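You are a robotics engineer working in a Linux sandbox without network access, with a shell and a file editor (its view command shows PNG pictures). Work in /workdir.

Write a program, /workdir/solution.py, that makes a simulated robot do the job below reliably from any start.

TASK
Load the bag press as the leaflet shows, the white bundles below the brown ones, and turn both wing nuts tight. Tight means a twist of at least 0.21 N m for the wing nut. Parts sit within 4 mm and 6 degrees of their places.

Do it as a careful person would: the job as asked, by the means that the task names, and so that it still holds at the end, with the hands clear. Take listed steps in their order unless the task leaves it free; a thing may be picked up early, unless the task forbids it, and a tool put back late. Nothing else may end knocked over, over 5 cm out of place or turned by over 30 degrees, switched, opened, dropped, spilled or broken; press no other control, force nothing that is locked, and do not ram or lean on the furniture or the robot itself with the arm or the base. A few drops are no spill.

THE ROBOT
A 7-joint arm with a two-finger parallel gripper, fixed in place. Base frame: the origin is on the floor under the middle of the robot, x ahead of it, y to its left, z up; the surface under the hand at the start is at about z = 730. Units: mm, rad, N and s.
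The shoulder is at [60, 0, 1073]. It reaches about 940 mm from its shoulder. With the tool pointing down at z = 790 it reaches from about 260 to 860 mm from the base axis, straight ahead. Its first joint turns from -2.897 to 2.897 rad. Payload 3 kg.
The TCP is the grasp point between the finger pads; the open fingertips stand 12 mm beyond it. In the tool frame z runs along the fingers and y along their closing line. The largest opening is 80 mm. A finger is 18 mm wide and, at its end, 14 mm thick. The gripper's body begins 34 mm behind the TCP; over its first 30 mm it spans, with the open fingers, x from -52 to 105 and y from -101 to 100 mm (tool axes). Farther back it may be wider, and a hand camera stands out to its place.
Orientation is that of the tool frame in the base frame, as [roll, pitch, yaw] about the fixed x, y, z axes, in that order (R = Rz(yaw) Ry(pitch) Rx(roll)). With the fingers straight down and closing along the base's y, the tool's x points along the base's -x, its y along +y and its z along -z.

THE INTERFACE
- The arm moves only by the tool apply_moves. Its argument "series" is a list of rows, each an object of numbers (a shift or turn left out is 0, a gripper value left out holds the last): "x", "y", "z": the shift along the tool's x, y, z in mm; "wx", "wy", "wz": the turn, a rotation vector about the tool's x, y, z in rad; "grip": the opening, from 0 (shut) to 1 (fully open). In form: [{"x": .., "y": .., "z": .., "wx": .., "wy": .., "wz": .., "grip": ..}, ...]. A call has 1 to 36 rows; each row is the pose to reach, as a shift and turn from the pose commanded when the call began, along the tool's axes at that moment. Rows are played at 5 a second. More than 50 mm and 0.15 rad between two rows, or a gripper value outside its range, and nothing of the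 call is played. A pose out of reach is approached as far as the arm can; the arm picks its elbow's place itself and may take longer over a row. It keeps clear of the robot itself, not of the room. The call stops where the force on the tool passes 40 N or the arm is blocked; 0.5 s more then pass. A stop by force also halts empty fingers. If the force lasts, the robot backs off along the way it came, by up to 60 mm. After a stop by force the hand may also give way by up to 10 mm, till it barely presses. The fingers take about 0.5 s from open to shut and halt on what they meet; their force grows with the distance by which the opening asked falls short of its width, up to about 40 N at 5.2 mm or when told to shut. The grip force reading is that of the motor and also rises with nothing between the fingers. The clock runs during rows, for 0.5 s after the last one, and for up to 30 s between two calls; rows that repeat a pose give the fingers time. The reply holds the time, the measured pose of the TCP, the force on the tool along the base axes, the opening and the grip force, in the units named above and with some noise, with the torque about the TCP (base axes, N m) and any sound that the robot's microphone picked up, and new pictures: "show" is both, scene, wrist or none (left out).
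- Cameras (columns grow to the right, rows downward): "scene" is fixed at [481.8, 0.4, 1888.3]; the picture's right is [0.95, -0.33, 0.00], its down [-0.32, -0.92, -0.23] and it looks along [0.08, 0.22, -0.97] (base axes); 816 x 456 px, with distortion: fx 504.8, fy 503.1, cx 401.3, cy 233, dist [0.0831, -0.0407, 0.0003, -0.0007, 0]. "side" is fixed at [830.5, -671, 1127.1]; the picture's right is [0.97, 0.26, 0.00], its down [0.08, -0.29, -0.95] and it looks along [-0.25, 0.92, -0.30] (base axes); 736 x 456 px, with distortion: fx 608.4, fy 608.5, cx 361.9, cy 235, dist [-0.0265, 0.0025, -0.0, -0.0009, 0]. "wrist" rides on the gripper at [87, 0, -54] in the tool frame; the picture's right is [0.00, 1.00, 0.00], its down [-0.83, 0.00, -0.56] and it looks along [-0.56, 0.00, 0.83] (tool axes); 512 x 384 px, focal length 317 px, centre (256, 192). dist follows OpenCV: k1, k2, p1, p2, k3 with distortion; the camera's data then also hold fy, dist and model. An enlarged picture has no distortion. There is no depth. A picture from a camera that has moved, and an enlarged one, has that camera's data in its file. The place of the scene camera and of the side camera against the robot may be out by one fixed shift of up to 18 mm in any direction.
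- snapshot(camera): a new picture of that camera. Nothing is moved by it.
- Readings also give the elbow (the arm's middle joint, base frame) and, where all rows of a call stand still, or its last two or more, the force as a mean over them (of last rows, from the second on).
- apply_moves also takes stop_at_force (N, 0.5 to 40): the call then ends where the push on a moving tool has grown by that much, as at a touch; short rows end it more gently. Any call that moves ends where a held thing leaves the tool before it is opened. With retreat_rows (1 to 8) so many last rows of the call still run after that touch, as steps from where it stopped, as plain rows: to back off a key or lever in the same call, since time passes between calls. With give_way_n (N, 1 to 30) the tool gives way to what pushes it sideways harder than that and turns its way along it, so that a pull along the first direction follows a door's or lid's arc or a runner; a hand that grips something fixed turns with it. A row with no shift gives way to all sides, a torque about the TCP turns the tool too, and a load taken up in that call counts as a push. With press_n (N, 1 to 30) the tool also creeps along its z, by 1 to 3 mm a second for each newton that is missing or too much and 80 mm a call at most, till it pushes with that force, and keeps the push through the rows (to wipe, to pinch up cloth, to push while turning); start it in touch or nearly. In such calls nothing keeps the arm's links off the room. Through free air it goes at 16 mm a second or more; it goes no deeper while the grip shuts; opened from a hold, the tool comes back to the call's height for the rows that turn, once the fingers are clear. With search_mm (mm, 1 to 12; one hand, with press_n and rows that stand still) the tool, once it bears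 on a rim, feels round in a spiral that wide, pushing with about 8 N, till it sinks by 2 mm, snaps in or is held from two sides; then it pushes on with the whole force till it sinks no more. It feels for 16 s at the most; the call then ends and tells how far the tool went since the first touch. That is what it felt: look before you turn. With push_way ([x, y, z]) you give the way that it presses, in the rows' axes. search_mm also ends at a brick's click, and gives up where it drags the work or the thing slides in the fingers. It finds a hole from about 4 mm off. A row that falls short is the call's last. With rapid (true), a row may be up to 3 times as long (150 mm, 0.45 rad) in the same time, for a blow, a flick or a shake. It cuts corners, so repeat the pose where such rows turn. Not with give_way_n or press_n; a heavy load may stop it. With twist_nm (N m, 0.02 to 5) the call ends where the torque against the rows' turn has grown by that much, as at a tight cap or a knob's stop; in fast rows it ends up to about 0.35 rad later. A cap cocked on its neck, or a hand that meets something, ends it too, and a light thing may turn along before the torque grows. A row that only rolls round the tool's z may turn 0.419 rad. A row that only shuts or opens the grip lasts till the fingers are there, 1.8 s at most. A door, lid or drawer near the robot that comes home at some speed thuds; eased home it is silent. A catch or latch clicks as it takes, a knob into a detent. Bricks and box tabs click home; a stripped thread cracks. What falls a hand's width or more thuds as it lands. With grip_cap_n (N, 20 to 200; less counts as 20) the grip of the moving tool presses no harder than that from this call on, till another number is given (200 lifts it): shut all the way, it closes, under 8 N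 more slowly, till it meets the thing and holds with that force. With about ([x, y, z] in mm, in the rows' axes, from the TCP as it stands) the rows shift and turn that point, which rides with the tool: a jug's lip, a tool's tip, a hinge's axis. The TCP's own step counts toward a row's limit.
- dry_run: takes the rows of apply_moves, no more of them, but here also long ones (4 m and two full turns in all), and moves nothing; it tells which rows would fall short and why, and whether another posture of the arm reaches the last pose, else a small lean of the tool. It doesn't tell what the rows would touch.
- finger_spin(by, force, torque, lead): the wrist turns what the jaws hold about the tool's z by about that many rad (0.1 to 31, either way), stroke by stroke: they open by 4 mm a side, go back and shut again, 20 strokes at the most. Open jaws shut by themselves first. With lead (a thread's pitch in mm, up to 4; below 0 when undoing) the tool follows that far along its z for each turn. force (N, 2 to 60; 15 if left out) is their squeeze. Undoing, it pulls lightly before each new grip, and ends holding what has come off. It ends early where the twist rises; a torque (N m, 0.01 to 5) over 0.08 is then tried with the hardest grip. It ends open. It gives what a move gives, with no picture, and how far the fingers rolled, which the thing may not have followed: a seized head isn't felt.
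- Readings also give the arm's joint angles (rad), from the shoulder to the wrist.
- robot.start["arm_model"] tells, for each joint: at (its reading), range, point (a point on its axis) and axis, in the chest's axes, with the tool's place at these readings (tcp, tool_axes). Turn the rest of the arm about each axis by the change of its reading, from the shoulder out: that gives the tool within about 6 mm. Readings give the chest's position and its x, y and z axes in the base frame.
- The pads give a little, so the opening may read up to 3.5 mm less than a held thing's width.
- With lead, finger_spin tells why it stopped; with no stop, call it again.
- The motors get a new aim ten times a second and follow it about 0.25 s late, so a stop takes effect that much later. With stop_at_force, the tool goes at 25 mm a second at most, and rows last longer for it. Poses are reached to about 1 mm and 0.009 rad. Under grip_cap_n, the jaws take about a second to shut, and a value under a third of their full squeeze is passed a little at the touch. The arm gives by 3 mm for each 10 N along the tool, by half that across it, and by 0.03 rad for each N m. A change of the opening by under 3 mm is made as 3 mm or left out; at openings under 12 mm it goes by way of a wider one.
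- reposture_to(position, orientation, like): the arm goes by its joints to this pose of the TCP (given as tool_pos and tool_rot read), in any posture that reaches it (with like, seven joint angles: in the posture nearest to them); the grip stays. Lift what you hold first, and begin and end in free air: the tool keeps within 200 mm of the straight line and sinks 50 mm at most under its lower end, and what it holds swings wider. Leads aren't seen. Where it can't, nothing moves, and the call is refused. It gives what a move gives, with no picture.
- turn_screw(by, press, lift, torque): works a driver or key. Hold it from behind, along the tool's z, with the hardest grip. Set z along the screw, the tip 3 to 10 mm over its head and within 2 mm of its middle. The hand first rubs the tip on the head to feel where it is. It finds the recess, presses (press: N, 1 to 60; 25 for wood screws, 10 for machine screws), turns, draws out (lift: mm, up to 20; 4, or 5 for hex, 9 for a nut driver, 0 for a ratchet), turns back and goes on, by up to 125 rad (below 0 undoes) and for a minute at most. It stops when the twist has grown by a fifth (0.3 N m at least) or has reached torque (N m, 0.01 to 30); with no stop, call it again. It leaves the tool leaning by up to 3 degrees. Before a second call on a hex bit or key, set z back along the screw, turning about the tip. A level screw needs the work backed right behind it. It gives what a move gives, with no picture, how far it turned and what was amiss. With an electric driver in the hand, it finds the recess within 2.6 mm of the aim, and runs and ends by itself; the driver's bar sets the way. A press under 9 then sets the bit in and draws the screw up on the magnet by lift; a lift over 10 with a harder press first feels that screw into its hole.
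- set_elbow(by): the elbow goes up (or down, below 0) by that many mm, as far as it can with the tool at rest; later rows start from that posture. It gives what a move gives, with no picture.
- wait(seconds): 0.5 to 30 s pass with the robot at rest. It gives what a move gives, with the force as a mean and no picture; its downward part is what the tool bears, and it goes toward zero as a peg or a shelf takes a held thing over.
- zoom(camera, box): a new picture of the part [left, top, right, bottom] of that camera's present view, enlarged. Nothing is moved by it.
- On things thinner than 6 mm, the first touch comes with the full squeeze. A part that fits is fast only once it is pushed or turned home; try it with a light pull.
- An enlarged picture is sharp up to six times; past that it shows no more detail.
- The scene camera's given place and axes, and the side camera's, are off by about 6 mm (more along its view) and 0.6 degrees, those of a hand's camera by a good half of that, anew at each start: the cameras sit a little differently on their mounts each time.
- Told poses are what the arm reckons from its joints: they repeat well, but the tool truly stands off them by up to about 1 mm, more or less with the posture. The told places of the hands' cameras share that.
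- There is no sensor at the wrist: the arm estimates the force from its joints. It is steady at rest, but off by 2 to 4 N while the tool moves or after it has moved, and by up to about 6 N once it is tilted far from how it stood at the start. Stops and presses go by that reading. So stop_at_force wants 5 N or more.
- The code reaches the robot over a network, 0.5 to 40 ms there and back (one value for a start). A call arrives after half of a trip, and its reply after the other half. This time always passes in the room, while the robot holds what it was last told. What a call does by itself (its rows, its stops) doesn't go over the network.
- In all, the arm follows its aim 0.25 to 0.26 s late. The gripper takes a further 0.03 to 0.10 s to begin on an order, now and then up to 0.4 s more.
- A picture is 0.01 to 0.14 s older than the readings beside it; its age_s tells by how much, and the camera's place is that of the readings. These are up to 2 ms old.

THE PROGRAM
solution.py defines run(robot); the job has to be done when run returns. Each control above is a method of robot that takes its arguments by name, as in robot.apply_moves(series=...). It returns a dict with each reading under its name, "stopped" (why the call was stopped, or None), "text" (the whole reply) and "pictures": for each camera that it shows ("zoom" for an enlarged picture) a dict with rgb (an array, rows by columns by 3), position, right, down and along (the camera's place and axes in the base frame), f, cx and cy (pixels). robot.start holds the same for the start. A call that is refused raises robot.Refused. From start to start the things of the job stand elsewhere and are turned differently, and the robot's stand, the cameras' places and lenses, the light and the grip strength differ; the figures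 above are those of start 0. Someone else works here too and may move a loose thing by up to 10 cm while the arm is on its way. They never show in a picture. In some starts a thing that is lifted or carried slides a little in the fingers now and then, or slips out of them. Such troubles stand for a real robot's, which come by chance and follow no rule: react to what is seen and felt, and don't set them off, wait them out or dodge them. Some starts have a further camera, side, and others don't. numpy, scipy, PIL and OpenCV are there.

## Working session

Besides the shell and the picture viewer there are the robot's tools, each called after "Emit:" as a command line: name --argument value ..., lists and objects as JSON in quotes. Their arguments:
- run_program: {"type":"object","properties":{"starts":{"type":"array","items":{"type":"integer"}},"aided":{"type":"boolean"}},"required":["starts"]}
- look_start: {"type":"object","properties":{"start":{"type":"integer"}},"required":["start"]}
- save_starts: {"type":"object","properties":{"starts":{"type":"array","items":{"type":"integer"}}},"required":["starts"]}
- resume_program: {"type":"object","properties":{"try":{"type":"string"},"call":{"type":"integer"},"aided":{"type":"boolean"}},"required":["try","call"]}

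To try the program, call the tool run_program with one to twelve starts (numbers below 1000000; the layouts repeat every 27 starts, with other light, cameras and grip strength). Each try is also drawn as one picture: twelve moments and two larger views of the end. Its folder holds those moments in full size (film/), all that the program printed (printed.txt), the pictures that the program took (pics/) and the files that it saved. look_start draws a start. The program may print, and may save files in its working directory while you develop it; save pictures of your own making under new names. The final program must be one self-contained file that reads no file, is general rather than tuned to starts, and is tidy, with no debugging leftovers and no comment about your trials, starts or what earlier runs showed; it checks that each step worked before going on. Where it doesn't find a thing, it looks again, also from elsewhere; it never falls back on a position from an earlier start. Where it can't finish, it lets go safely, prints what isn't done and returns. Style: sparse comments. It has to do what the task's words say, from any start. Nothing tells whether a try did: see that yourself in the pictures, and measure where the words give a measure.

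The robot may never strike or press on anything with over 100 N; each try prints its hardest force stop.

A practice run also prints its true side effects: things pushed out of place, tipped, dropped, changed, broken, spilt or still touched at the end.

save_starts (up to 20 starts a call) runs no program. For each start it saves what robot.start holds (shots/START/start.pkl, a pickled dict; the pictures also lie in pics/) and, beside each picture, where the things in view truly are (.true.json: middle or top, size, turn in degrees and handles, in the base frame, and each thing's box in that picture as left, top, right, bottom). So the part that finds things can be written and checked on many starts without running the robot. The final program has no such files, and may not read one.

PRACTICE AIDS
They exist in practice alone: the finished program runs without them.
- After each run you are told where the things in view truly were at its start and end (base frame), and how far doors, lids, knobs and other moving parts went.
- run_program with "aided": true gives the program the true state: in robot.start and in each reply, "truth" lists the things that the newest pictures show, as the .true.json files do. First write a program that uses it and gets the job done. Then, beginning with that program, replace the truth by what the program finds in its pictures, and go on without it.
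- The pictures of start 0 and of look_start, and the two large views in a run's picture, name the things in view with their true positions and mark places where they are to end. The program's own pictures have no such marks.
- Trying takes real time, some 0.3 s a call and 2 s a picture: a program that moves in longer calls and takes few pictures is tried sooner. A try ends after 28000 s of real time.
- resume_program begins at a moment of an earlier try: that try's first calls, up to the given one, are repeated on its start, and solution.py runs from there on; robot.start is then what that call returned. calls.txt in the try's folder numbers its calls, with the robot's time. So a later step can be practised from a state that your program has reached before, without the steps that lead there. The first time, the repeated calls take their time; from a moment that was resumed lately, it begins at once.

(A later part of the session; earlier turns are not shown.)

```bash
cd /workdir && cat src/d_models.py src/f_room.py src/g_plan.py
```

```text
# ---------------------------------------------------------------- the parts
# Each has its origin under its middle. An outline gives the points and tangents of the edges that an eye sees.

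TABLE = 730.0
STUD_X = 108.0
STUD_HEIGHT = 142.0
RIB_HEIGHT = 8.0
SIZES = {
    "bed": (270, 90, 14), "white bundle": (160, 54, 16), "brown bundle": (160, 54, 16), "board": (256, 56, 10),
    "beam": (256, 56, 22), "rest": (200, 60, 8), "washer": (30, 30, 4), "nut": (18, 50, 26),
    "stud": (10, 10, STUD_HEIGHT), "metal": (44, 44, 20), "snag": (12, 10, 12),
}
ORDER = ("white bundle", "board", "white bundle", "board", "brown bundle", "board", "brown bundle", "beam")
WING = np.array([(7, 2.7), (12.3, 2.7), (24, 11.8), (24.8, 14.5), (24.8, 22), (23.6, 24.8), (21, 26), (17.5, 26),
                 (15, 24.3), (7, 11)])
WING_NORMALS = np.array([(b - a)[::-1] * [1, -1] / length(b - a) for a, b in zip(WING, WING[1:])])
HUB_RADIUS, HUB_HEIGHT, BORE_RADIUS = 9.0, 12.3, 5.2


def segment(a, b, gap=5.0):
    a, b = np.array(a, float), np.array(b, float)
    n = max(1, round(length(b - a) / gap))
    return a + np.outer((np.arange(n) + 0.5) / n, b - a), np.tile((b - a) / length(b - a), (n, 1))


def circle(middle, radius, n, facing=0.0, half=pi):
    angles = facing + half * ((np.arange(n) + 0.5) * 2 / n - 1)
    cos, sin = np.cos(angles), np.sin(angles)
    return middle + radius * np.c_[cos, sin, np.zeros(n)], np.c_[-sin, cos, np.zeros(n)]


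def flanks(middle, radius, bottom, top, eye, gap):
    """The two lines that bound an upright cylinder."""
    toward = eye - middle
    angle = math.acos(min(1, radius / max(length(toward[:2]), 1e-6)))
    feet = [middle + radius * way(heading(toward) + side * angle) for side in (-1, 1)]
    return [segment(at_height(foot, bottom), at_height(foot, top), gap) for foot in feet]


def joined(pieces):
    return np.vstack([piece[0] for piece in pieces]), np.vstack([piece[1] for piece in pieces])


def slab_outline(kind, eye):
    half = np.array(SIZES[kind]) / 2
    top = 2 * half[2]
    pieces = []
    for axis, side in product((0, 1), (-1, 1)):
        face_shows = side * eye[axis] > half[axis]
        ends = np.zeros((2, 3))
        ends[:, axis] = side * half[axis]
        ends[:, 1 - axis] = np.array([-1, 1]) * (half[1 - axis] - 3)
        ends[:, 2] = 0 if face_shows and kind != "board" else top
        pieces.append(segment(*ends, gap=8))
    if kind in ("board", "beam"):
        pieces += [circle(np.array([x, 0, top]), 6.2, 20) for x in (-STUD_X, STUD_X)]
    if "bundle" in kind:
        pieces += [segment((x, -24, top), (x, 24, top), 4) for x in (-15, 15)]
    return joined(pieces)


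def stud_outline(eye):
    """With the origin in the middle of the tip."""
    tip = np.zeros(3)
    return joined([circle(tip, 4, 24), circle(-1.5 * UP, 5, 16, heading(eye), 1.8), *flanks(tip, 5, -7, -1.5, eye, 1)])


def washer_outline(eye):
    return joined([circle(4 * UP, 15, 48), circle(4 * UP, 5.5, 24), circle(0 * UP, 15, 14, heading(eye), 1.2)])


def tilt_of(thing):
    return math.acos(np.clip(thing.pose.R[2, 2], -1, 1))


def inside_nut(points):
    x, y, z = np.moveaxis(np.abs(points) * [1, 1, 0] + points * UP, -1, 0)
    r = np.hypot(x, y)
    hub = (r < HUB_RADIUS - 0.2) & (r > BORE_RADIUS + 0.2) & (z > 0.2) & (z < HUB_HEIGHT - 0.2)
    depth = np.stack([y, z], -1) @ WING_NORMALS.T - (WING[:-1] * WING_NORMALS).sum(1)
    return hub | ((x < 1.5) & (y > 7) & (depth.max(-1) < -0.3))


def nut_outline(eye):
    pieces = flanks(np.zeros(3), HUB_RADIUS, 0.5, HUB_HEIGHT - 0.5, eye, 1.5)
    for z, faces_eye in ((0, eye[2] < 0), (HUB_HEIGHT, eye[2] > HUB_HEIGHT)):
        pieces.append(circle(z * UP, HUB_RADIUS, 32))
        if faces_eye:
            pieces.append(circle(z * UP, BORE_RADIUS, 20))
    for side, face in product((-1, 1), (-1, 1)):
        for a, b, normal in zip(WING, WING[1:], WING_NORMALS):
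            rim_shows = normal @ ((side * eye[1], eye[2]) - a) > 0
            if rim_shows != (face * eye[0] > 2):
                pieces.append(segment((1.6 * face, side * a[0], a[1]), (1.6 * face, side * b[0], b[1]), 1.6))
    points, tangents = joined(pieces)
    rays = eye - points
    rays /= np.linalg.norm(rays, axis=1, keepdims=True)
    seen = ~inside_nut(points[:, None] + np.arange(0, 30, 1.5)[:, None] * rays[:, None]).any(1)
    return points[seen], tangents[seen]


# ---------------------------------------------------------------- room for the hand

def skin(low, high, gap):
    """Points on the faces of a box."""
    points = np.array(list(product(*(np.linspace(a, b, math.ceil((b - a) / gap) + 1) for a, b in zip(low, high)))))
    return points[((points == low) | (points == high)).any(1)]


def skin_of(kind, gap=12):
    x, y, z = SIZES[kind]
    return skin((-x / 2, -y / 2, 0), (x / 2, y / 2, z), gap)


BODY = np.vstack([skin((-52, -101, -110), (52, 101, -34), 11), skin((52, -50, -90), (105, 50, -42), 11),
                  skin((105, -50, -90), (117, 50, -60), 12), skin((-50, -50, -260), (50, 50, -110), 13)])
FINGER = np.vstack([skin((-9, 0, -11), (9, 14, 12), 5), skin((-10, 0, -34), (10, 26, -11), 7)])
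LEAFLET_LEAN = radians(27)


def fingers(opening):
    one = FINGER + [0, opening / 2, 0]
    return np.vstack([one, one * [1, -1, 1]])


def tip_depth(pitch):
    """How far the fingertips stand under the TCP."""
    return 12 * math.cos(pitch) + 9 * abs(math.sin(pitch))


def box_of(thing):
    """The middle and the half sizes."""
    if thing.kind == "leaflet":
        return thing.pose.nudged([0, -6, 0, -LEAFLET_LEAN, 0, 0]) @ frame(0, 80, 150), np.array([222, 80, 160])
    half = np.array(SIZES[thing.kind]) / 2
    return thing.pose @ frame(z=half[2]), half


def middle_of(thing):
    return box_of(thing)[0].p


def gap_to(points, thing):
    middle, half = box_of(thing)
    beyond = np.abs(middle.local(points)) - half
    return np.min(np.linalg.norm(np.maximum(beyond, 0), axis=-1) + np.minimum(beyond.max(-1), 0))


def clearance(points, things):
    return min((gap_to(points, thing) for thing in things), default=math.inf)


class Room:
    """What is known of the table. The parts of the press are posed in the frame of its bed."""

    def __init__(self):
        self.things = []
        self.bed = None
        self.parts = [Thing("bed", frame()), Thing("stud", frame(-STUD_X)), Thing("stud", frame(STUD_X))]
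        self.area = None

    def of(self, *kinds):
        return [thing for thing in self.things if thing.kind in kinds]

    def press(self):
        return [Thing(part.kind, self.bed @ part.pose) for part in self.parts] if self.bed else []

    def obstacles(self, but=None):
        sure = [thing for thing in self.things if thing.kind != "metal" or thing.score > 0.22]
        return [thing for thing in sure if thing is not but] + self.press()

    def top(self):
        """The height of the stack over the table."""
        return sum(SIZES[part.kind][2] for part in self.parts if part.kind in COLOUR_OF)

    def stud(self, end):
        return self.bed.place([end * STUD_X, 0, STUD_HEIGHT])

    def seat(self, end):
        """Where the stud leaves the stack."""
        return self.bed.place([end * STUD_X, 0, self.top()])

    def forget(self, thing):
        self.things = [other for other in self.things if other is not thing]

    def add(self, thing):
        """It takes the place of what was thought to lie there."""
        def replaced(old):
            if old.kind == "leaflet" or (old.kind in COLOUR_OF) != (thing.kind in COLOUR_OF):
                return False
            if thing.kind in COLOUR_OF:
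                return over(thing, old.pose.p, 5)
            return length((middle_of(old) - middle_of(thing))[:2]) < 24

        self.things = [old for old in self.things if not replaced(old)] + [thing]

    def spare(self, tool, opening, but=None):
        """The room that the hand has left at this pose, beyond a margin."""
        body = tool.place(BODY)
        return min(clearance(tool.place(fingers(opening)), self.obstacles(but)) - 1.5,
                   clearance(body, self.obstacles()) - 5, body[:, 2].min() - TABLE - 4)

    def hidden(self, point, eye):
        """Whether the press stands between the two."""
        ray = (eye - point) / length(eye - point)
        return clearance(point + np.outer(np.arange(0, min(400, length(eye - point)), 5), ray), self.press()) < 1

    def floors(self, point):
        """The heights at which a small thing may lie here."""
        floors = [TABLE]
        for thing in self.of(*COLOUR_OF) + self.press():
            if thing.kind in COLOUR_OF and over(thing, point, 3):
                floors.append(thing.pose.p[2] + SIZES[thing.kind][2])
                if thing.kind == "rest":
                    floors.append(floors[-1] + RIB_HEIGHT)
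        return floors

    def mark_area(self, plan):
        """The table is free between the things on it, and beyond them as far as it is seen to be bare."""
        slabs = self.of(*COLOUR_OF) + self.press()[:1]
        corners = np.vstack([slab.pose.place(skin_of(slab.kind, 300)) for slab in slabs]
                            + [leaflet.pose.place([(-200, 0, 0), (200, 0, 0)]) for leaflet in self.of("leaflet")])
        hull = np.zeros(plan.seen.shape, np.uint8)
        cv2.fillConvexPoly(hull, cv2.convexHull(np.int32((corners - plan.points[0, 0])[:, :2] / plan.grain)), 1)
        beyond = plan.depth(1 - hull)
        bare = (cv2.blur(plan.maps["table"], (11, 11)) > 0.4) | (beyond < 45)
        area = np.uint8(hull | (beyond < 130) & (plan.depth(bare) > 80))
        outline = max(cv2.findContours(area, cv2.RETR_EXTERNAL, cv2.CHAIN_APPROX_SIMPLE)[0], key=cv2.contourArea)
        self.area = np.float32(outline * plan.grain + plan.points[0, 0, :2])

    def inside(self, point):
        """How far the point lies within that area."""
        return cv2.pointPolygonTest(self.area, (float(point[0]), float(point[1])), True)


# ---------------------------------------------------------------- planning

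CARRY = TABLE + 195
HOP = 70.0


@dataclass
class Grasp:
    tool: Pose
    opening: float
    width: tuple
    pitch: float = 0.0


class Planner:
    def __init__(self, arm, camera, room):
        self.arm, self.chain, self.camera, self.room = arm, arm.chain, camera, room

    def leeway(self, pose):
        """The room that the wrist and the forearm have left at this pose; below 0 where it is out of reach."""
        joints = self.chain.solve(pose)
        if joints is None:
            return -math.inf
        return clearance(self.chain.limbs(joints), self.room.press() + self.room.of("leaflet")) - LIMB_RADIUS

    def reaches(self, *poses):
        return all(self.leeway(pose) > 3 for pose in poses)

    def roll_to(self, pose):
        return abs(self.chain.roll_of(pose) - self.arm.joints[6])

    def best(self, options, but, enough=4.0, least=0.0):
        """Of (cost, grasp) pairs, the cheapest grasp that is in reach and has room; a tight one costs more."""
        rated = []
        for cost, grasp in sorted(options, key=lambda pair: pair[0]):
            if rated and cost >= min(rated)[0]:
                break
            spare = self.chain.slack(grasp.tool) / 2 - 0.5
            if spare >= least:
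                spare = min(spare, self.room.spare(grasp.tool, grasp.opening, but))
            if spare >= least:
                spare = min(spare, self.leeway(grasp.tool) / 2, self.leeway(grasp.tool.lifted_to(CARRY)))
            if spare >= least:
                rated.append((cost + 5 * max(0, enough - spare), len(rated), grasp))
        return min(rated)[2] if rated else None

    def passable(self, path, load, things, margin):
        cloud = np.vstack([BODY[::3], load])
        return all(clearance(pose.place(cloud), things) > margin and self.chain.solve(pose, 0.03) is not None
                   for pose in path)

    def route(self, goal, load):
        """An arc to the goal; by way of the nearer part of the table where the direct one is tight."""
        start, chain = self.arm.aim, self.chain
        cloud, things = np.vstack([BODY[::3], load]), self.room.of("leaflet")
        tight = min(20, *(clearance(pose.place(cloud), things) for pose in (start, goal))) - 1
        path = self.arm.sweep(start, goal)
        for radius in (660, 540):
            if self.passable(path, load, things, tight):
                break
            near = [Pose(chain.polar(chain.azimuth(pose.p), min(chain.radius(pose.p), radius), max(pose.p[2], CARRY)),
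                         hand_at(chain.azimuth(pose.p) + pi - chain.roll_of(pose))) for pose in (start, goal)]
            stops = [start, *near, goal]
            path = [pose for a, b in zip(stops, stops[1:]) for pose in self.arm.sweep(a, b)]
        return path

    def low_route(self, goal, load):
        """An arc close over the table, if nothing stands in its way."""
        path = self.arm.sweep(self.arm.aim, goal)
        over_table = all(pose.place(BODY)[:, 2].min() > TABLE + 25 and self.leeway(pose) > 15 for pose in path)
        return path if over_table and self.passable(path, load, self.room.obstacles(), 15) else None

    def viewpoints(self, point, angles=(), ahead=0.0):
        """Poses with the point in sight of the hand's camera, at these headings first."""
        chain = self.chain
        azimuth, z = chain.azimuth(point), max(CARRY, point[2] + 170)
        poses = sorted((Pose(at_height(point + ahead * way(a), z), hand_at(a)) for a in angles), key=self.roll_to)
        near = chain.polar(azimuth, min(chain.radius(point), 775), z)
        poses += [Pose(near, hand_at(azimuth + radians(turn))) for turn in (180, 250, 110, 300, 215, 145, 360)]
        for pose in poses:
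            clear = self.room.spare(pose, 80) > 5 and not self.room.hidden(point, self.camera.pose_at(pose).p)
            if clear and self.reaches(pose):
                yield pose

    def slab_grasps(self, slab, shifts, pitches):
        width = (40, 56) if "bundle" in slab.kind else (52, 58.5)
        for end, shift, pitch, opening in product((0, pi), shifts, np.radians(pitches), (68, 62)):
            along = slab.pose @ frame(yaw=end)
            tool = Pose(along.place([-shift, 0, 1.5 + tip_depth(pitch)]), along.R @ hand_at(0, pitch))
            cost = 0.2 * abs(shift - 20) + 15 * abs(pitch) + 68 - opening + 0.3 * self.roll_to(tool)
            yield cost, Grasp(tool, opening, width, pitch)

    def slab_grasp(self, slab, but, least=0.0):
        """The hand holds it off its middle, to fit between the studs with its camera."""
        shifts = (20, 30, 40, 0, -20, -40) if slab.kind == "beam" else (20, 30, 40)
        return self.best(self.slab_grasps(slab, shifts, [0]), but, least=least)

    def awkward_grasp(self, slab, but, least=0.0):
        """Any hold that will do to move a slab."""
        return self.best(self.slab_grasps(slab, range(-60, 61, 20), (0, 12, -12, 24, -24, 34)), but, least=least)

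    def drag(self, slab, step=12):
        """A tool pose with the shut fingers on a slab, and shifts that slide it toward where it can be gripped."""
        room, others = self.room, self.room.obstacles(slab)
        top, outline = slab.pose.place([0, 0, SIZES[slab.kind][2]]), slab.pose.place(skin_of(slab.kind))
        tools = []
        for pitch, turn in product((0, 25, -25, 35, 15, -15), range(0, 360, 15)):
            R = hand_at(slab.pose.yaw + radians(turn), radians(pitch))
            tools.append(Pose(top - R @ [-9 * np.sign(pitch), 0, 12], R))

        def shift(node):
            return yawed(self.chain.azimuth(top)) @ [*node, 0] * step

        @cache
        def works(tool, node):
            pose = tools[tool].shifted(shift(node))
            return self.chain.slack(pose) > 4 and room.spare(pose, 0, slab) > 0 and self.reaches(pose)

        tight = min(6, clearance(outline, others) - 1)
        edge = min(25, room.inside(slab.pose.p)) - 25
        queue, done, path, limit = [(0.0, [(0, 0)])], set(), [], 150
        while queue and queue[0][0] < limit:
            cost, nodes = heapq.heappop(queue)
            node = nodes[-1]
            if node in done:
                continue
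            done.add(node)
            moved, gap = Thing(slab.kind, slab.pose.shifted(shift(node))), clearance(outline + shift(node), others)
            pressable = any(all(works(tool, node) for node in nodes[-2:]) for tool in range(len(tools)))
            if not pressable or gap < tight or room.inside(moved.pose.p) < edge:
                continue
            if len(nodes) > 1 and self.slab_grasp(moved, slab, least=5):
                path = nodes
                break
            if not path and self.awkward_grasp(moved, slab, least=2 * (len(nodes) > 1)):
                path, limit = nodes, cost + 14
            for i, j in product((-1, 0, 1), repeat=2):
                more = math.hypot(i, j) * (1 + max(0, 18 - gap) / 8)
                heapq.heappush(queue, (cost + more, nodes + [(node[0] + i, node[1] + j)]))
        legs = [len(list(takewhile(lambda node: works(tool, node), path[:14]))) for tool in range(len(tools))]
        return (tools[np.argmax(legs)], [shift(node) for node in path[1:max(legs)]]) if len(path) > 1 else None

    def washer_grasp(self, washer):
        """On the rest it lies on a rib, which the fingertips may only pass by its sides."""
        rests = [rest for rest in self.room.of("rest") if washer.pose.p[2] > TABLE + 12]
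        along = rests[0].pose.yaw if rests else 0.0
        options = []
        for turn, pitch in product(range(0, 360, 10), np.radians([0, 8, -8, 15, -15])):
            askew = abs(wrap(turn - 90, 180)) * bool(rests)
            sunk = rests and askew <= 30
            R = hand_at(along + radians(turn), pitch)
            if sunk:
                tool = Pose(washer.pose.p + 2 * UP - 8 * R[:, 2], R)
            else:
                tool = Pose(washer.pose.p + 0.8 * UP - R @ [-7 * np.sign(pitch), 0, 12], R)
            cost = 5 * (not sunk) + 60 * abs(pitch) + 0.05 * askew + 0.3 * self.roll_to(tool)
            options.append((cost, Grasp(tool, 40, (26, 32), pitch)))
        return self.best(options, washer)

    def over_nut(self, nut, point, angle, pitch):
        """With the fingertips just clear of what the nut lies on."""
        floor = underside(nut) if underside(nut) > TABLE + 5 else TABLE
        return Pose(at_height(point, floor + 1.6 + tip_depth(pitch)), hand_at(angle, pitch))

    def raising_grasp(self, nut, but):
        """A lying nut, by its wing tips and from its upper side."""
        options = []
        pitches = ((pi, 42), (pi, 35), (0, -26), (pi, 30), (0, -20)) if tilt_of(nut) < 1.75 else ((pi, 10), (0, -10))
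        for turn, pitch in pitches:
            tool = self.over_nut(nut, nut.pose.place([0, 0, 19]), heading(nut.pose.R[:, 2]) + turn, radians(pitch))
            options.append((len(options), Grasp(tool, 62, (45, 52), radians(pitch))))
        return self.best(options, but, enough=2)

    def loose_grasp(self, nut):
        """Any hold that will do to move a nut."""
        span, outward = heading(nut.pose.R[:, 1]), way(self.chain.azimuth(nut.pose.p))
        options = []
        for turn, pitch, short in product(range(0, 360, 10), (0, 15, -15, 25, -28, 32, 38, 44), (0, 8, 14)):
            askew = abs(wrap(turn - 90, 180))
            point = nut.pose.place([0, 0, 19 if askew < 20 else 11]) - short * outward
            tool = self.over_nut(nut, point, span + radians(turn), radians(pitch))
            cost = 0.2 * abs(pitch) + 0.3 * min(askew, 100 - askew) + short
            options.append((cost, Grasp(tool, 62 if askew < 70 else 46, (2, 54), radians(pitch))))
        return self.best(options, nut)

    def standing_grasp(self, nut):
        options = []
        for end in (0, pi):
            tool = Pose(nut.pose.place([0, 0, 19]), hand_at(nut.pose.yaw + end))
            options.append((self.roll_to(tool), Grasp(tool, 62, (45, 52))))
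        return self.best(options, nut)

    def suits_nut(self, nut):
        """Whether a nut that is let go like this can be taken the next step on."""
        if tilt_of(nut) > radians(45):
            return self.raising_grasp(nut, None)
        return self.standing_grasp(Thing("nut", frame(*nut.pose.p[:2], TABLE, heading(nut.pose.R[:, 1]) - pi / 2)))

    def free_spots(self):
        """Places with room around them; those far from the table's edges first, in case something falls."""
        chain, room = self.chain, self.room
        azimuth = chain.azimuth(room.bed.p)
        spots = [chain.polar(azimuth + radians(turn), radius, TABLE + 5)
                 for turn in range(-60, 61, 3) for radius in range(400, 751, 25)]
        rated = []
        for spot in spots:
            gap, inside = clearance(spot, room.obstacles()), room.inside(spot)
            if gap > 40 and inside > 25:
                effort = 0.2 * abs(chain.radius(spot) - 580) + 0.15 * length(spot - self.arm.pose.p)
                space = min(gap, 70) + min(clearance(spot, room.press()), 140) + min(inside, 160)
                rated.append((effort - space, len(rated), spot))
        return [spot for _, _, spot in sorted(rated)]

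    def setting_down(self, held, pitch, opening, suits=lambda thing: True):
        """A tool pose with this pitch that lays the held thing on a free spot, the fingertips just over the table."""
        cloud, corners = skin_of(held.kind), skin_of(held.kind, 300)
        for spot in self.free_spots():
            poses = [Pose(at_height(spot, TABLE + 1.6 + tip_depth(pitch)), hand_at(radians(turn), pitch))
                     for turn in range(0, 360, 15)]
            for tool in sorted(poses, key=self.roll_to):
                laid = Thing(held.kind, tool @ held.pose)
                within = min(map(self.room.inside, laid.pose.place(corners)))
                if within < 5 or clearance(laid.pose.place(cloud), self.room.obstacles()) < 15:
                    continue
                easy = all(self.chain.solve(pose, 0.25) is not None for pose in (tool, tool.lifted_to(CARRY)))
                if easy and self.room.spare(tool.shifted(6 * UP), opening) > 0 and suits(laid):
                    return tool
        raise Trouble("no free place on the table")
```

```bash
cd /workdir && cat src/h_hand.py src/i_eyes.py
```

```text
# ---------------------------------------------------------------- moving and holding

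class Hand:
    """held is posed in the tool frame."""

    def __init__(self, arm, plan, room):
        self.arm, self.plan, self.room = arm, plan, room
        self.held = self.grasp = None

    def rise(self, z=CARRY):
        arm = self.arm
        if arm.aim.p[2] < z - 2 and not arm.line(arm.aim.lifted_to(z)):
            self.check_hold()
            arm.move(arm.aim.lifted_to(z))
        self.check_hold()

    def load(self):
        return self.held.pose.place(skin_of(self.held.kind, 25)) if self.held else fingers(80)

    def fly(self, goal, opening=None):
        """Goes to the goal, or to the carrying height over it."""
        self.rise()
        self.arm.travel(self.plan.route(goal.lifted_to(max(CARRY, goal.p[2])), self.load()), opening)
        self.check_hold()

    def holds(self):
        low, high = self.grasp.width
        return low < self.arm.opening < high

    def check_hold(self):
        if self.held and not self.holds():
            raise Trouble(f"the {self.held.kind} slipped out")

    def hover(self, grasp, gap):
        self.fly(grasp.tool, grasp.opening)
        self.arm.settle(grasp.tool.shifted(gap * UP))

    def take(self, thing, grasp):
        """From the hover over it."""
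        arm = self.arm
        if not arm.lower(grasp.tool.p[2], 8) and arm.pose.p[2] > grasp.tool.p[2] + 2:
            tips = arm.pose.place([(0, side * (grasp.opening / 2 + 7), 12) for side in (-1, 1)])
            self.room.things += [Thing("snag", frame(*tip - 12 * UP, arm.pose.yaw)) for tip in tips]
            raise Trouble(f"the hand met something over the {thing.kind}")
        arm.grip(0, grip_cap_n=28 if "bundle" in thing.kind else 200)
        self.grasp = grasp
        if not self.holds():
            arm.grip(grasp.opening)
            raise Trouble(f"the grip missed the {thing.kind}")
        self.room.forget(thing)
        pose = arm.pose.inverse() @ thing.pose
        self.held = Thing(thing.kind, pose.shifted([0, -middle_of(Thing(thing.kind, pose))[1], 0]))

    def release(self):
        self.arm.grip(min(80, max(self.grasp.opening, self.arm.opening + 14)))
        held, self.held = self.held, None
        return Thing(held.kind, self.arm.pose @ held.pose)

    def set_down(self, tool):
        """A nut is kept low, as it would bounce far."""
        low = None
        if self.held.kind == "nut":
            self.rise(self.arm.aim.p[2] + HOP)
            low = self.plan.low_route(tool.shifted(HOP * UP), np.vstack([self.load(), fingers(50)]))
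        if low:
            self.arm.travel(low)
        else:
            self.fly(tool)
        self.arm.move(tool.shifted(30 * UP))
        self.check_hold()
        self.arm.lower(tool.p[2], 7)
        if self.arm.pose.p[2] > tool.p[2] + 6:
            self.room.add(Thing("metal", frame(*tool.p[:2], TABLE), 0.5))
            raise Trouble(f"something lies where the {self.held.kind} was to go")
        thing = self.release()
        self.room.add(thing)
        self.rise()
        return thing

    def drag(self, slab, tool, shifts):
        """Presses lightly on a slab and slides it a stretch."""
        arm = self.arm
        self.fly(tool, 0)
        arm.move(tool.shifted(15 * UP))
        arm.lower(tool.p[2] - 3, 6)
        if arm.pose.p[2] > tool.p[2] + 4:
            raise Trouble(f"the hand met something over the {slab.kind}")
        pressed = tool.lifted_to(min(arm.pose.p[2], tool.p[2]) - 3.3)
        path = [pressed.shifted(shift) for a, b in zip([0 * UP] + shifts, shifts) for shift in ((a + b) / 2, b)]
        arm.play([pressed] + path + path[-1:])
        slab.pose = slab.pose.shifted(at_height(arm.pose.p - tool.p, 0))
        self.rise()


# ---------------------------------------------------------------- looking

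def outline_of(kind):
    return {"washer": washer_outline, "nut": nut_outline}.get(kind, lambda eye: slab_outline(kind, eye))


def stands(nut):
    return tilt_of(nut) < radians(25)


def lies_level(nut):
    """With both wing tips at one height."""
    return tilt_of(nut) > radians(78) and abs(nut.pose.R[2, 1]) < 0.15


class Eyes:
    def __init__(self, robot, hand):
        self.hand, self.arm, self.plan, self.room = hand, hand.arm, hand.plan, hand.room
        self.chain, self.wrist = self.arm.chain, self.plan.camera
        self.scene = Camera(robot, "scene")
        first = View(robot.start["pictures"]["scene"])
        self.middle = first.on_level(first.middle, TABLE)
        self.table_tone = None

    def park(self, other_side=False):
        """Takes the arm out of the scene camera's way."""
        middle = self.chain.azimuth(self.room.bed.p if self.room.bed else self.middle)
        side = -1 if (middle > 0) != other_side else 1
        azimuth = np.clip(middle + side * radians(82), -radians(105), radians(105))
        self.hand.fly(Pose(self.chain.polar(azimuth, 340, TABLE + 350), hand_at(azimuth + pi)), 80)

    def wanted(self):
        """How many of each slab lie about."""
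        placed = [part.kind for part in self.room.press()]
        return {kind: (ORDER.count(kind) or 1) - placed.count(kind) for kind in COLOUR_OF}

    def likely(self, view):
        return lambda thing: (260 < self.chain.radius(thing.pose.p) < 960
                              and not self.room.hidden(middle_of(thing), view.pose.p))

    def read_scene(self, view):
        room, likely = self.room, self.likely(view)
        slabs = find_all_slabs(view, self.middle, 900, 3, self.wanted(), likely)
        for slab in slabs:
            slab.pose = fit_slab(view, slab.kind, slab.pose)[0].lifted_to(TABLE)
        room.things = (find_leaflet(view, self.middle) or room.of("leaflet")) + slabs
        room.things += filter(likely, find_metal(view, self.middle, 900, 2, room.things + room.press()))

    def survey(self, other_side=False):
        self.park(other_side)
        view = self.scene.snapshot()
        self.read_scene(view)
        return view

    def slabs_in(self, view, middle):
        found = []
        for slab in find_all_slabs(view, middle, 330, 2, self.wanted(), self.likely(view)):
            pose, share = refit_slab(view, slab.kind, slab.pose)
            if share > 0.5:
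                found.append(Thing(slab.kind, pose.lifted_to(TABLE), share))
        return found

    def look_around(self, point, turn=pi):
        """A wide look with the hand's camera."""
        room = self.room
        angles = [self.chain.azimuth(point) + turn]
        for pose in islice(self.plan.viewpoints(at_height(point, TABLE + 120), angles, 90), 1):
            self.hand.fly(pose, 80)
            view = self.wrist.snapshot()
            for slab in self.slabs_in(view, point):
                room.add(slab)
            own = view.project(np.vstack([self.arm.pose.place(fingers(80)), *map(room.stud, (-1, 1))]))
            for thing in filter(self.likely(view), find_metal(view, point, 300, 1.25, room.things + room.press())):
                apart = np.linalg.norm(own - view.project(middle_of(thing)), axis=1).min() > 20
                if apart and clearance(middle_of(thing), room.of("washer", "nut")) > 8:
                    room.add(thing)

    def get_bearings(self):
        """Finds the press and the parts, and calibrates both cameras on them."""
        room = self.room
        room.bed = None
        self.scene.base = self.wrist.base = self.wrist.mount = frame()
        for other_side in (False, True):
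            scene = self.survey(other_side)
            if room.of("bed"):
                break
        else:
            raise Trouble("the press isn't to be found")
        seen = [thing for thing in room.things if thing.kind in COLOUR_OF]
        room.bed = rough = room.of("bed")[0].pose
        room.forget(room.of("bed")[0])
        views = self.calibrate()
        self.table_tone = views[0].table_tone()
        pairs = [(rough.p, room.bed.p)]
        for view in views:
            for slab, old in product(self.slabs_in(view, room.bed.p), seen):
                if slab.kind == old.kind and length(slab.pose.p - room.bed.p - old.pose.p + rough.p) < 20:
                    pairs.append((old.pose.p, slab.pose.p))
        self.register(scene, pairs)
        self.read_scene(self.scene.corrected(scene))
        room.mark_area(Plan(scene, room.bed.p, 1000, TABLE, 4))

    def register(self, view, pairs):
        """Shifts, turns and raises the scene camera so that it sees things where they were measured."""
        seen, measured = (np.array([complex(*p[:2]) for p in side]) for side in zip(*pairs))
        a, b = seen - seen.mean(), measured - measured.mean()
        gain = (np.vdot(a, b) + 1e4) / (np.vdot(a, a) + 1e4)
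        eye, R = view.told.p, yawed(np.angle(gain))
        foot = measured.mean() + gain * (complex(*eye[:2]) - seen.mean())
        self.scene.base = Pose(np.array([foot.real, foot.imag, TABLE + abs(gain) * (eye[2] - TABLE)]) - R @ eye, R)

    def along_bed(self):
        """Both headings, the handier first."""
        bed = self.room.bed
        return sorted((bed.yaw, bed.yaw + pi), key=lambda angle: self.plan.roll_to(Pose(bed.p, hand_at(angle))))

    def calibrate(self):
        """Looks at the bed and its studs from opposite sides; gives the wide views."""
        arm, room, wrist = self.arm, self.room, self.wrist
        views, offsets = [], []

        def look(end, view):
            views.append((end, view))
            offsets.append(view.told.p - (arm.pose @ wrist.eye).p)

        for angle in self.chain.azimuth(room.bed.p) + np.array([pi, 0]):
            self.hand.fly(Pose(at_height(room.bed.p + 80 * way(angle), TABLE + 290), hand_at(angle)), 80)
            view = wrist.snapshot()
            look(0, view)
            guesses = [room.bed] + [bed.pose for bed in find_slabs(view, "bed", room.bed.p, 300, 2, 1)]
            room.bed, share = max((refit_slab(view, "bed", guess) for guess in guesses), key=lambda pair: pair[1])
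            if share < 0.45:
                raise Trouble("the press isn't where it seemed to be")
        self.adjust(views, 12)
        for angle in self.along_bed():
            for end in (-1, 1):
                tip = room.stud(end)
                self.hand.fly(Pose(tip + 60 * UP - 45 * way(angle), hand_at(angle)))
                look(end, wrist.zoom(tip, 22))
                arm.move(Pose(tip + 22 * UP, hand_at(angle)))
                look(end, wrist.zoom(tip, 22))
        wrist.base = frame(*-np.mean(offsets, axis=0))
        for reach in (12, 3, 2):
            miss = self.adjust(views, reach)
        if miss > 1.3:
            raise Trouble("the hand's camera couldn't be calibrated")
        return [wrist.corrected(view) for end, view in views if not end]

    def adjust(self, views, reach):
        """Fits the bed's pose and the camera's mount to all the views; gives the worst miss at a stud, in mm."""
        bed, wrist = self.room.bed, self.wrist
        corners = skin_of("bed", 300)[1::2]
        sightings = []
        for end, view in views:
            wrist.corrected(view)
            if end:
                points = np.array([[end * STUD_X, 0, STUD_HEIGHT]])
                seen = fit_stud(view, self.room.stud(end), reach)[0].p[None]
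            else:
                reaches = np.maximum(reach * np.array([1, 0.75, 0.5, 0.35, 0.25, 0.15]), 1.5)
                pose, _ = fit_pose([view], outline_of("bed"), bed, [5, 5, 5, 0.02, 0.02, 0.03], reaches)
                points, seen = corners, pose.place(corners)
            rays = view.pose.local(seen)
            sightings.append((wrist.base @ view.told, points, rays[:, :2] / rays[:, 2:], 0.3 if end else 0.6))
        spread = np.array([30, 30, 0.7, 0.2, 4, 4, 5, 0.01, 0.01, 0.01])

        def poses(x):
            return bed.lifted_to(TABLE) @ frame(*x[:4]), frame().nudged(x[4:])

        def misses(x):
            placed, mount = poses(x)
            parts = [x / spread]
            for told, points, rays, error in sightings:
                local = (told @ mount).local(placed.place(points))
                parts.append((local[:, :2] - rays * local[:, 2:]).ravel() / error)
            return np.concatenate(parts)

        fit = least_squares(misses, np.zeros(10), x_scale=spread, loss="soft_l1", f_scale=2)
        self.room.bed, wrist.mount = poses(fit.x)
        at_studs = fit.fun[len(fit.fun) - 2 * sum(end != 0 for end, _ in views):]
        return 0.3 * float(np.abs(at_studs).max(initial=0))

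    def over_stud(self, end, angle, radius):
        tip = self.room.stud(end)
        self.hand.fly(Pose(tip + 70 * UP - 55 * way(angle), hand_at(angle)), 80)
        return self.wrist.zoom(tip, radius)

    def stud_tip(self, end, angle):
        pose, share = fit_stud(self.over_stud(end, angle, 18), self.room.stud(end), 8)
        return pose.p if share > 0.4 else None

    def find_bed(self):
        """For when the press has been moved: looks for its topmost long part."""
        room = self.room
        part = [part for part in room.parts if part.kind in ("bed", "board", "beam")][-1]
        angle = self.along_bed()[0]
        self.hand.fly(Pose(at_height(room.bed.p + 40 * way(angle), part.pose.p[2] + TABLE + 320), hand_at(angle)), 80)
        view = self.wrist.snapshot()
        guesses = [room.bed @ part.pose @ frame(yaw=radians(turn)) for turn in range(-44, 45, 2)]
        found = search_edges(view, outline_of(part.kind), guesses, 120, 2)[:4]
        pose, share = max((fit_slab(view, part.kind, pose) for _, pose in found), key=lambda pair: pair[1])
        if share > 0.55:
            room.bed = pose.lifted_to(room.bed.p[2])

    def find_studs(self):
        """Measures again where the press stands."""
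        room = self.room
        for _ in range(2):
            angle = self.along_bed()[0]
            a, b = (self.stud_tip(end, angle) for end in (-1, 1))
            if a is not None and b is not None and abs(length(b - a) - 2 * STUD_X) < 2:
                room.bed = Pose(at_height((a + b) / 2, room.bed.p[2]), yawed(heading(b - a)))
                return
            self.find_bed()
        raise Trouble("the studs aren't to be seen")

    def find_stud(self, end):
        """The same, for work at one stud."""
        room = self.room
        for angle in self.along_bed():
            tip = self.stud_tip(end, angle)
            if tip is not None:
                room.bed = room.bed.shifted(tip - room.stud(end))
                return
            self.find_bed()
        raise Trouble("the stud isn't to be seen")

    def look_along(self, slab, skip=0):
        top = slab.pose.place([0, 0, SIZES[slab.kind][2]])
        angles = slab.pose.yaw, slab.pose.yaw + pi
        for pose in islice(self.plan.viewpoints(top + UP, angles, SIZES[slab.kind][0] / 2 - 50), skip, None):
            self.hand.fly(pose, 80)
            return self.wrist.snapshot()
        raise Trouble(f"no place to look at the {slab.kind} from")

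    def measure_slab(self, slab):
        """Looks till it is found where it was expected; None if it isn't there."""
        room, failures = self.room, 0
        for _ in range(4):
            found = self.slabs_in(self.look_along(slab, failures), slab.pose.p)
            for thing in found:
                room.add(thing)
            near = [thing for thing in found if thing.kind == slab.kind and length(thing.pose.p - slab.pose.p) < 150]
            if not near:
                failures += 1
                if failures == 2:
                    break
                continue
            room.forget(slab)
            expected, slab = slab.pose, min(near, key=lambda thing: length(thing.pose.p - slab.pose.p))
            if length(slab.pose.p - expected.p) < 20 and abs(wrap(slab.pose.yaw - expected.yaw, pi)) < 0.15:
                return slab
        room.forget(slab)
        return None

    def identify(self, view, place):
        """The washer or nut near that place, if there is one."""
        point, floors = middle_of(place), self.room.floors(place.pose.p)
        base = min(floors, key=lambda z: abs(z - place.pose.p[2]))
        things = [Thing("nut", *fit_nut(view, point, 25, base)), Thing("washer", *fit_washer(view, point, 25, floors))]
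        things = [thing for thing in things if thing.score > 0.45 and greyness(view, thing, self.table_tone) > 0.45]
        return max(things, key=lambda thing: thing.score, default=None)

    def measure_metal(self, place):
        """Tells a washer from a nut, and measures it from two sides; None if it is neither."""
        room, thing, views = self.room, place, []
        room.forget(place)
        for pose in self.plan.viewpoints(middle_of(place) + 15 * UP):
            if views and pose.apart(self.arm.pose)[1] < 0.5:
                continue
            self.hand.fly(pose, 80)
            views.append(self.wrist.zoom(middle_of(thing), 50))
            if len(views) == 2:
                break
            thing = self.identify(views[0], place)
            if not thing:
                return None
        if not views:
            return None
        spread = [3, 3, 3, 0.15, 0.15, 0.15 * (thing.kind == "nut")]
        if thing.kind == "nut" and stands(thing):
            # Its sides mirror the table, so its tilt can't be told; it stands flat on its hub.
            floor = min(room.floors(thing.pose.p), key=lambda z: abs(z - thing.pose.p[2]))
            thing.pose = frame(*thing.pose.place(HUB_HEIGHT * UP)[:2], floor, thing.pose.yaw)
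            spread = [3, 3, 1, 0, 0, 0.15]
        thing.pose, thing.score = fit_pose(views, outline_of(thing.kind), thing.pose, spread, [4, 3, 2, 1.5, 1, 0.8])
        if thing.score < 0.44:
            return None
        if tilt_of(thing) < radians(6):
            thing.pose = frame(*thing.pose.p, thing.pose.yaw)
        # Depth is the least certain, so the part is slid along the line of sight onto what it lies on.
        rise = min(np.array(room.floors(middle_of(thing))) - underside(thing), key=abs)
        sight = np.mean([view.pose.p for view in views], axis=0) - middle_of(thing)
        if abs(rise) < 5.5:
            thing.pose = thing.pose.shifted(sight * rise / sight[2])
        room.add(thing)
        return thing

    def check(self, thing):
        """A last look from close above, which also places a bundle's end more exactly."""
        if thing.kind in COLOUR_OF:
            pose, share = fit_slab(self.wrist.snapshot(), thing.kind, thing.pose)
        else:
            view, spread = self.wrist.zoom(middle_of(thing), 32), [1.5, 1.5, 1.5, 0.03, 0.03, 0.03]
            pose, share = fit_pose([view], outline_of(thing.kind), thing.pose, spread, [3, 2.5, 2, 1.5, 1, 0.7])
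        if share < (0.55 if thing.kind in ("board", "beam") else 0.35) or length(pose.p - thing.pose.p) > 3.5:
            raise Trouble(f"the {thing.kind} isn't where it was")
        if "bundle" in thing.kind:
            thing.pose = thing.pose @ frame(thing.pose.local(pose.p)[0])

    def in_hand(self):
        """Measures how the held thing sits in the fingers, where it may have slid or tilted."""
        held, tool = self.hand.held, self.arm.pose
        if held.kind in COLOUR_OF:
            view, spread, reaches = self.wrist.snapshot(), [0, 1, 3, 0, 0.08, 0.02], [4, 3, 2, 1.2, 0.8, 0.5]
        else:
            tilt = 0.1 if held.kind == "washer" else 0.01
            view, spread, reaches = self.wrist.zoom(tool.p, 28), [2, 2, 2, tilt, tilt, 0], [2.5, 2, 1.5, 1, 0.7, 0.5]
        slides = [frame().nudged([0, 0, z, 0, pitch, 0]) for z, pitch in ((0, 0), (3, 0), (-3, 0), (0, 0.1), (0, -0.1))]
        fits = [fit_pose([view], outline_of(held.kind), tool @ slide @ held.pose, spread, reaches) for slide in slides]
        pose, share = max(fits, key=lambda pair: pair[1] - 0.04 * (pair is not fits[0]))
        if share > (0.48 if held.kind == "nut" else 0.75):
            held.pose = tool.inverse() @ pose
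        return share

    def top_slab(self, kind):
        """The best fit of a new slab of this kind on the stack, rated by its short edges."""
        expected = self.room.bed @ frame(z=self.room.top())
        view = self.look_along(Thing(kind, expected))
        guesses = [expected @ frame(yaw=radians(turn)) for turn in range(-30, 31, 2)]
        _, pose = search_edges(view, outline_of(kind), guesses, 30, 1.2)[0]
        pose, _ = fit_pose([view], outline_of(kind), pose, [4, 4, 1, 0, 0, 0.03], [3, 2, 1.5, 1.2])

        def cross_edges(eye):
            points, tangents = slab_outline(kind, eye)
            across = np.abs(tangents[:, 0]) < 1
            return points[across], tangents[across]

        _, share = fit_pose([view], cross_edges, pose, [0.1, 0, 0, 0, 0, 0], [1.2])
        return Thing(kind, pose, share)

    def washer_on(self, end):
        seat = self.room.seat(end)
        view = self.over_stud(end, self.along_bed()[0], 36)
        pose, share = fit_washer(view, seat, 6, [seat[2]])
        return share > 0.5 and length(pose.p - seat) < 4

    def nut_on(self, end):
        """The nut on a stud, if there is one."""
        room = self.room
        tip = room.stud(end)
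        view = self.over_stud(end, self.chain.azimuth(tip) + pi + 1.5, 40)
        guesses = [frame(*tip - depth * UP, radians(turn)) for depth in (3, 7, 11) for turn in range(0, 180, 6)]
        nut = Thing("nut", *best_fit(view, nut_outline, guesses, 8, 0.5, [2, 2, 3, 0, 0, 0.1], 5))
        if nut.score < 0.4 or greyness(view, nut, self.table_tone) < 0.45:
            return None
        sight = view.pose.p - nut.pose.p
        nut.pose = nut.pose.shifted(sight * (tip[2] - 9 - nut.pose.p[2]) / sight[2])
        room.bed = room.bed.shifted(at_height(nut.pose.p - tip, 0))
        return nut
```

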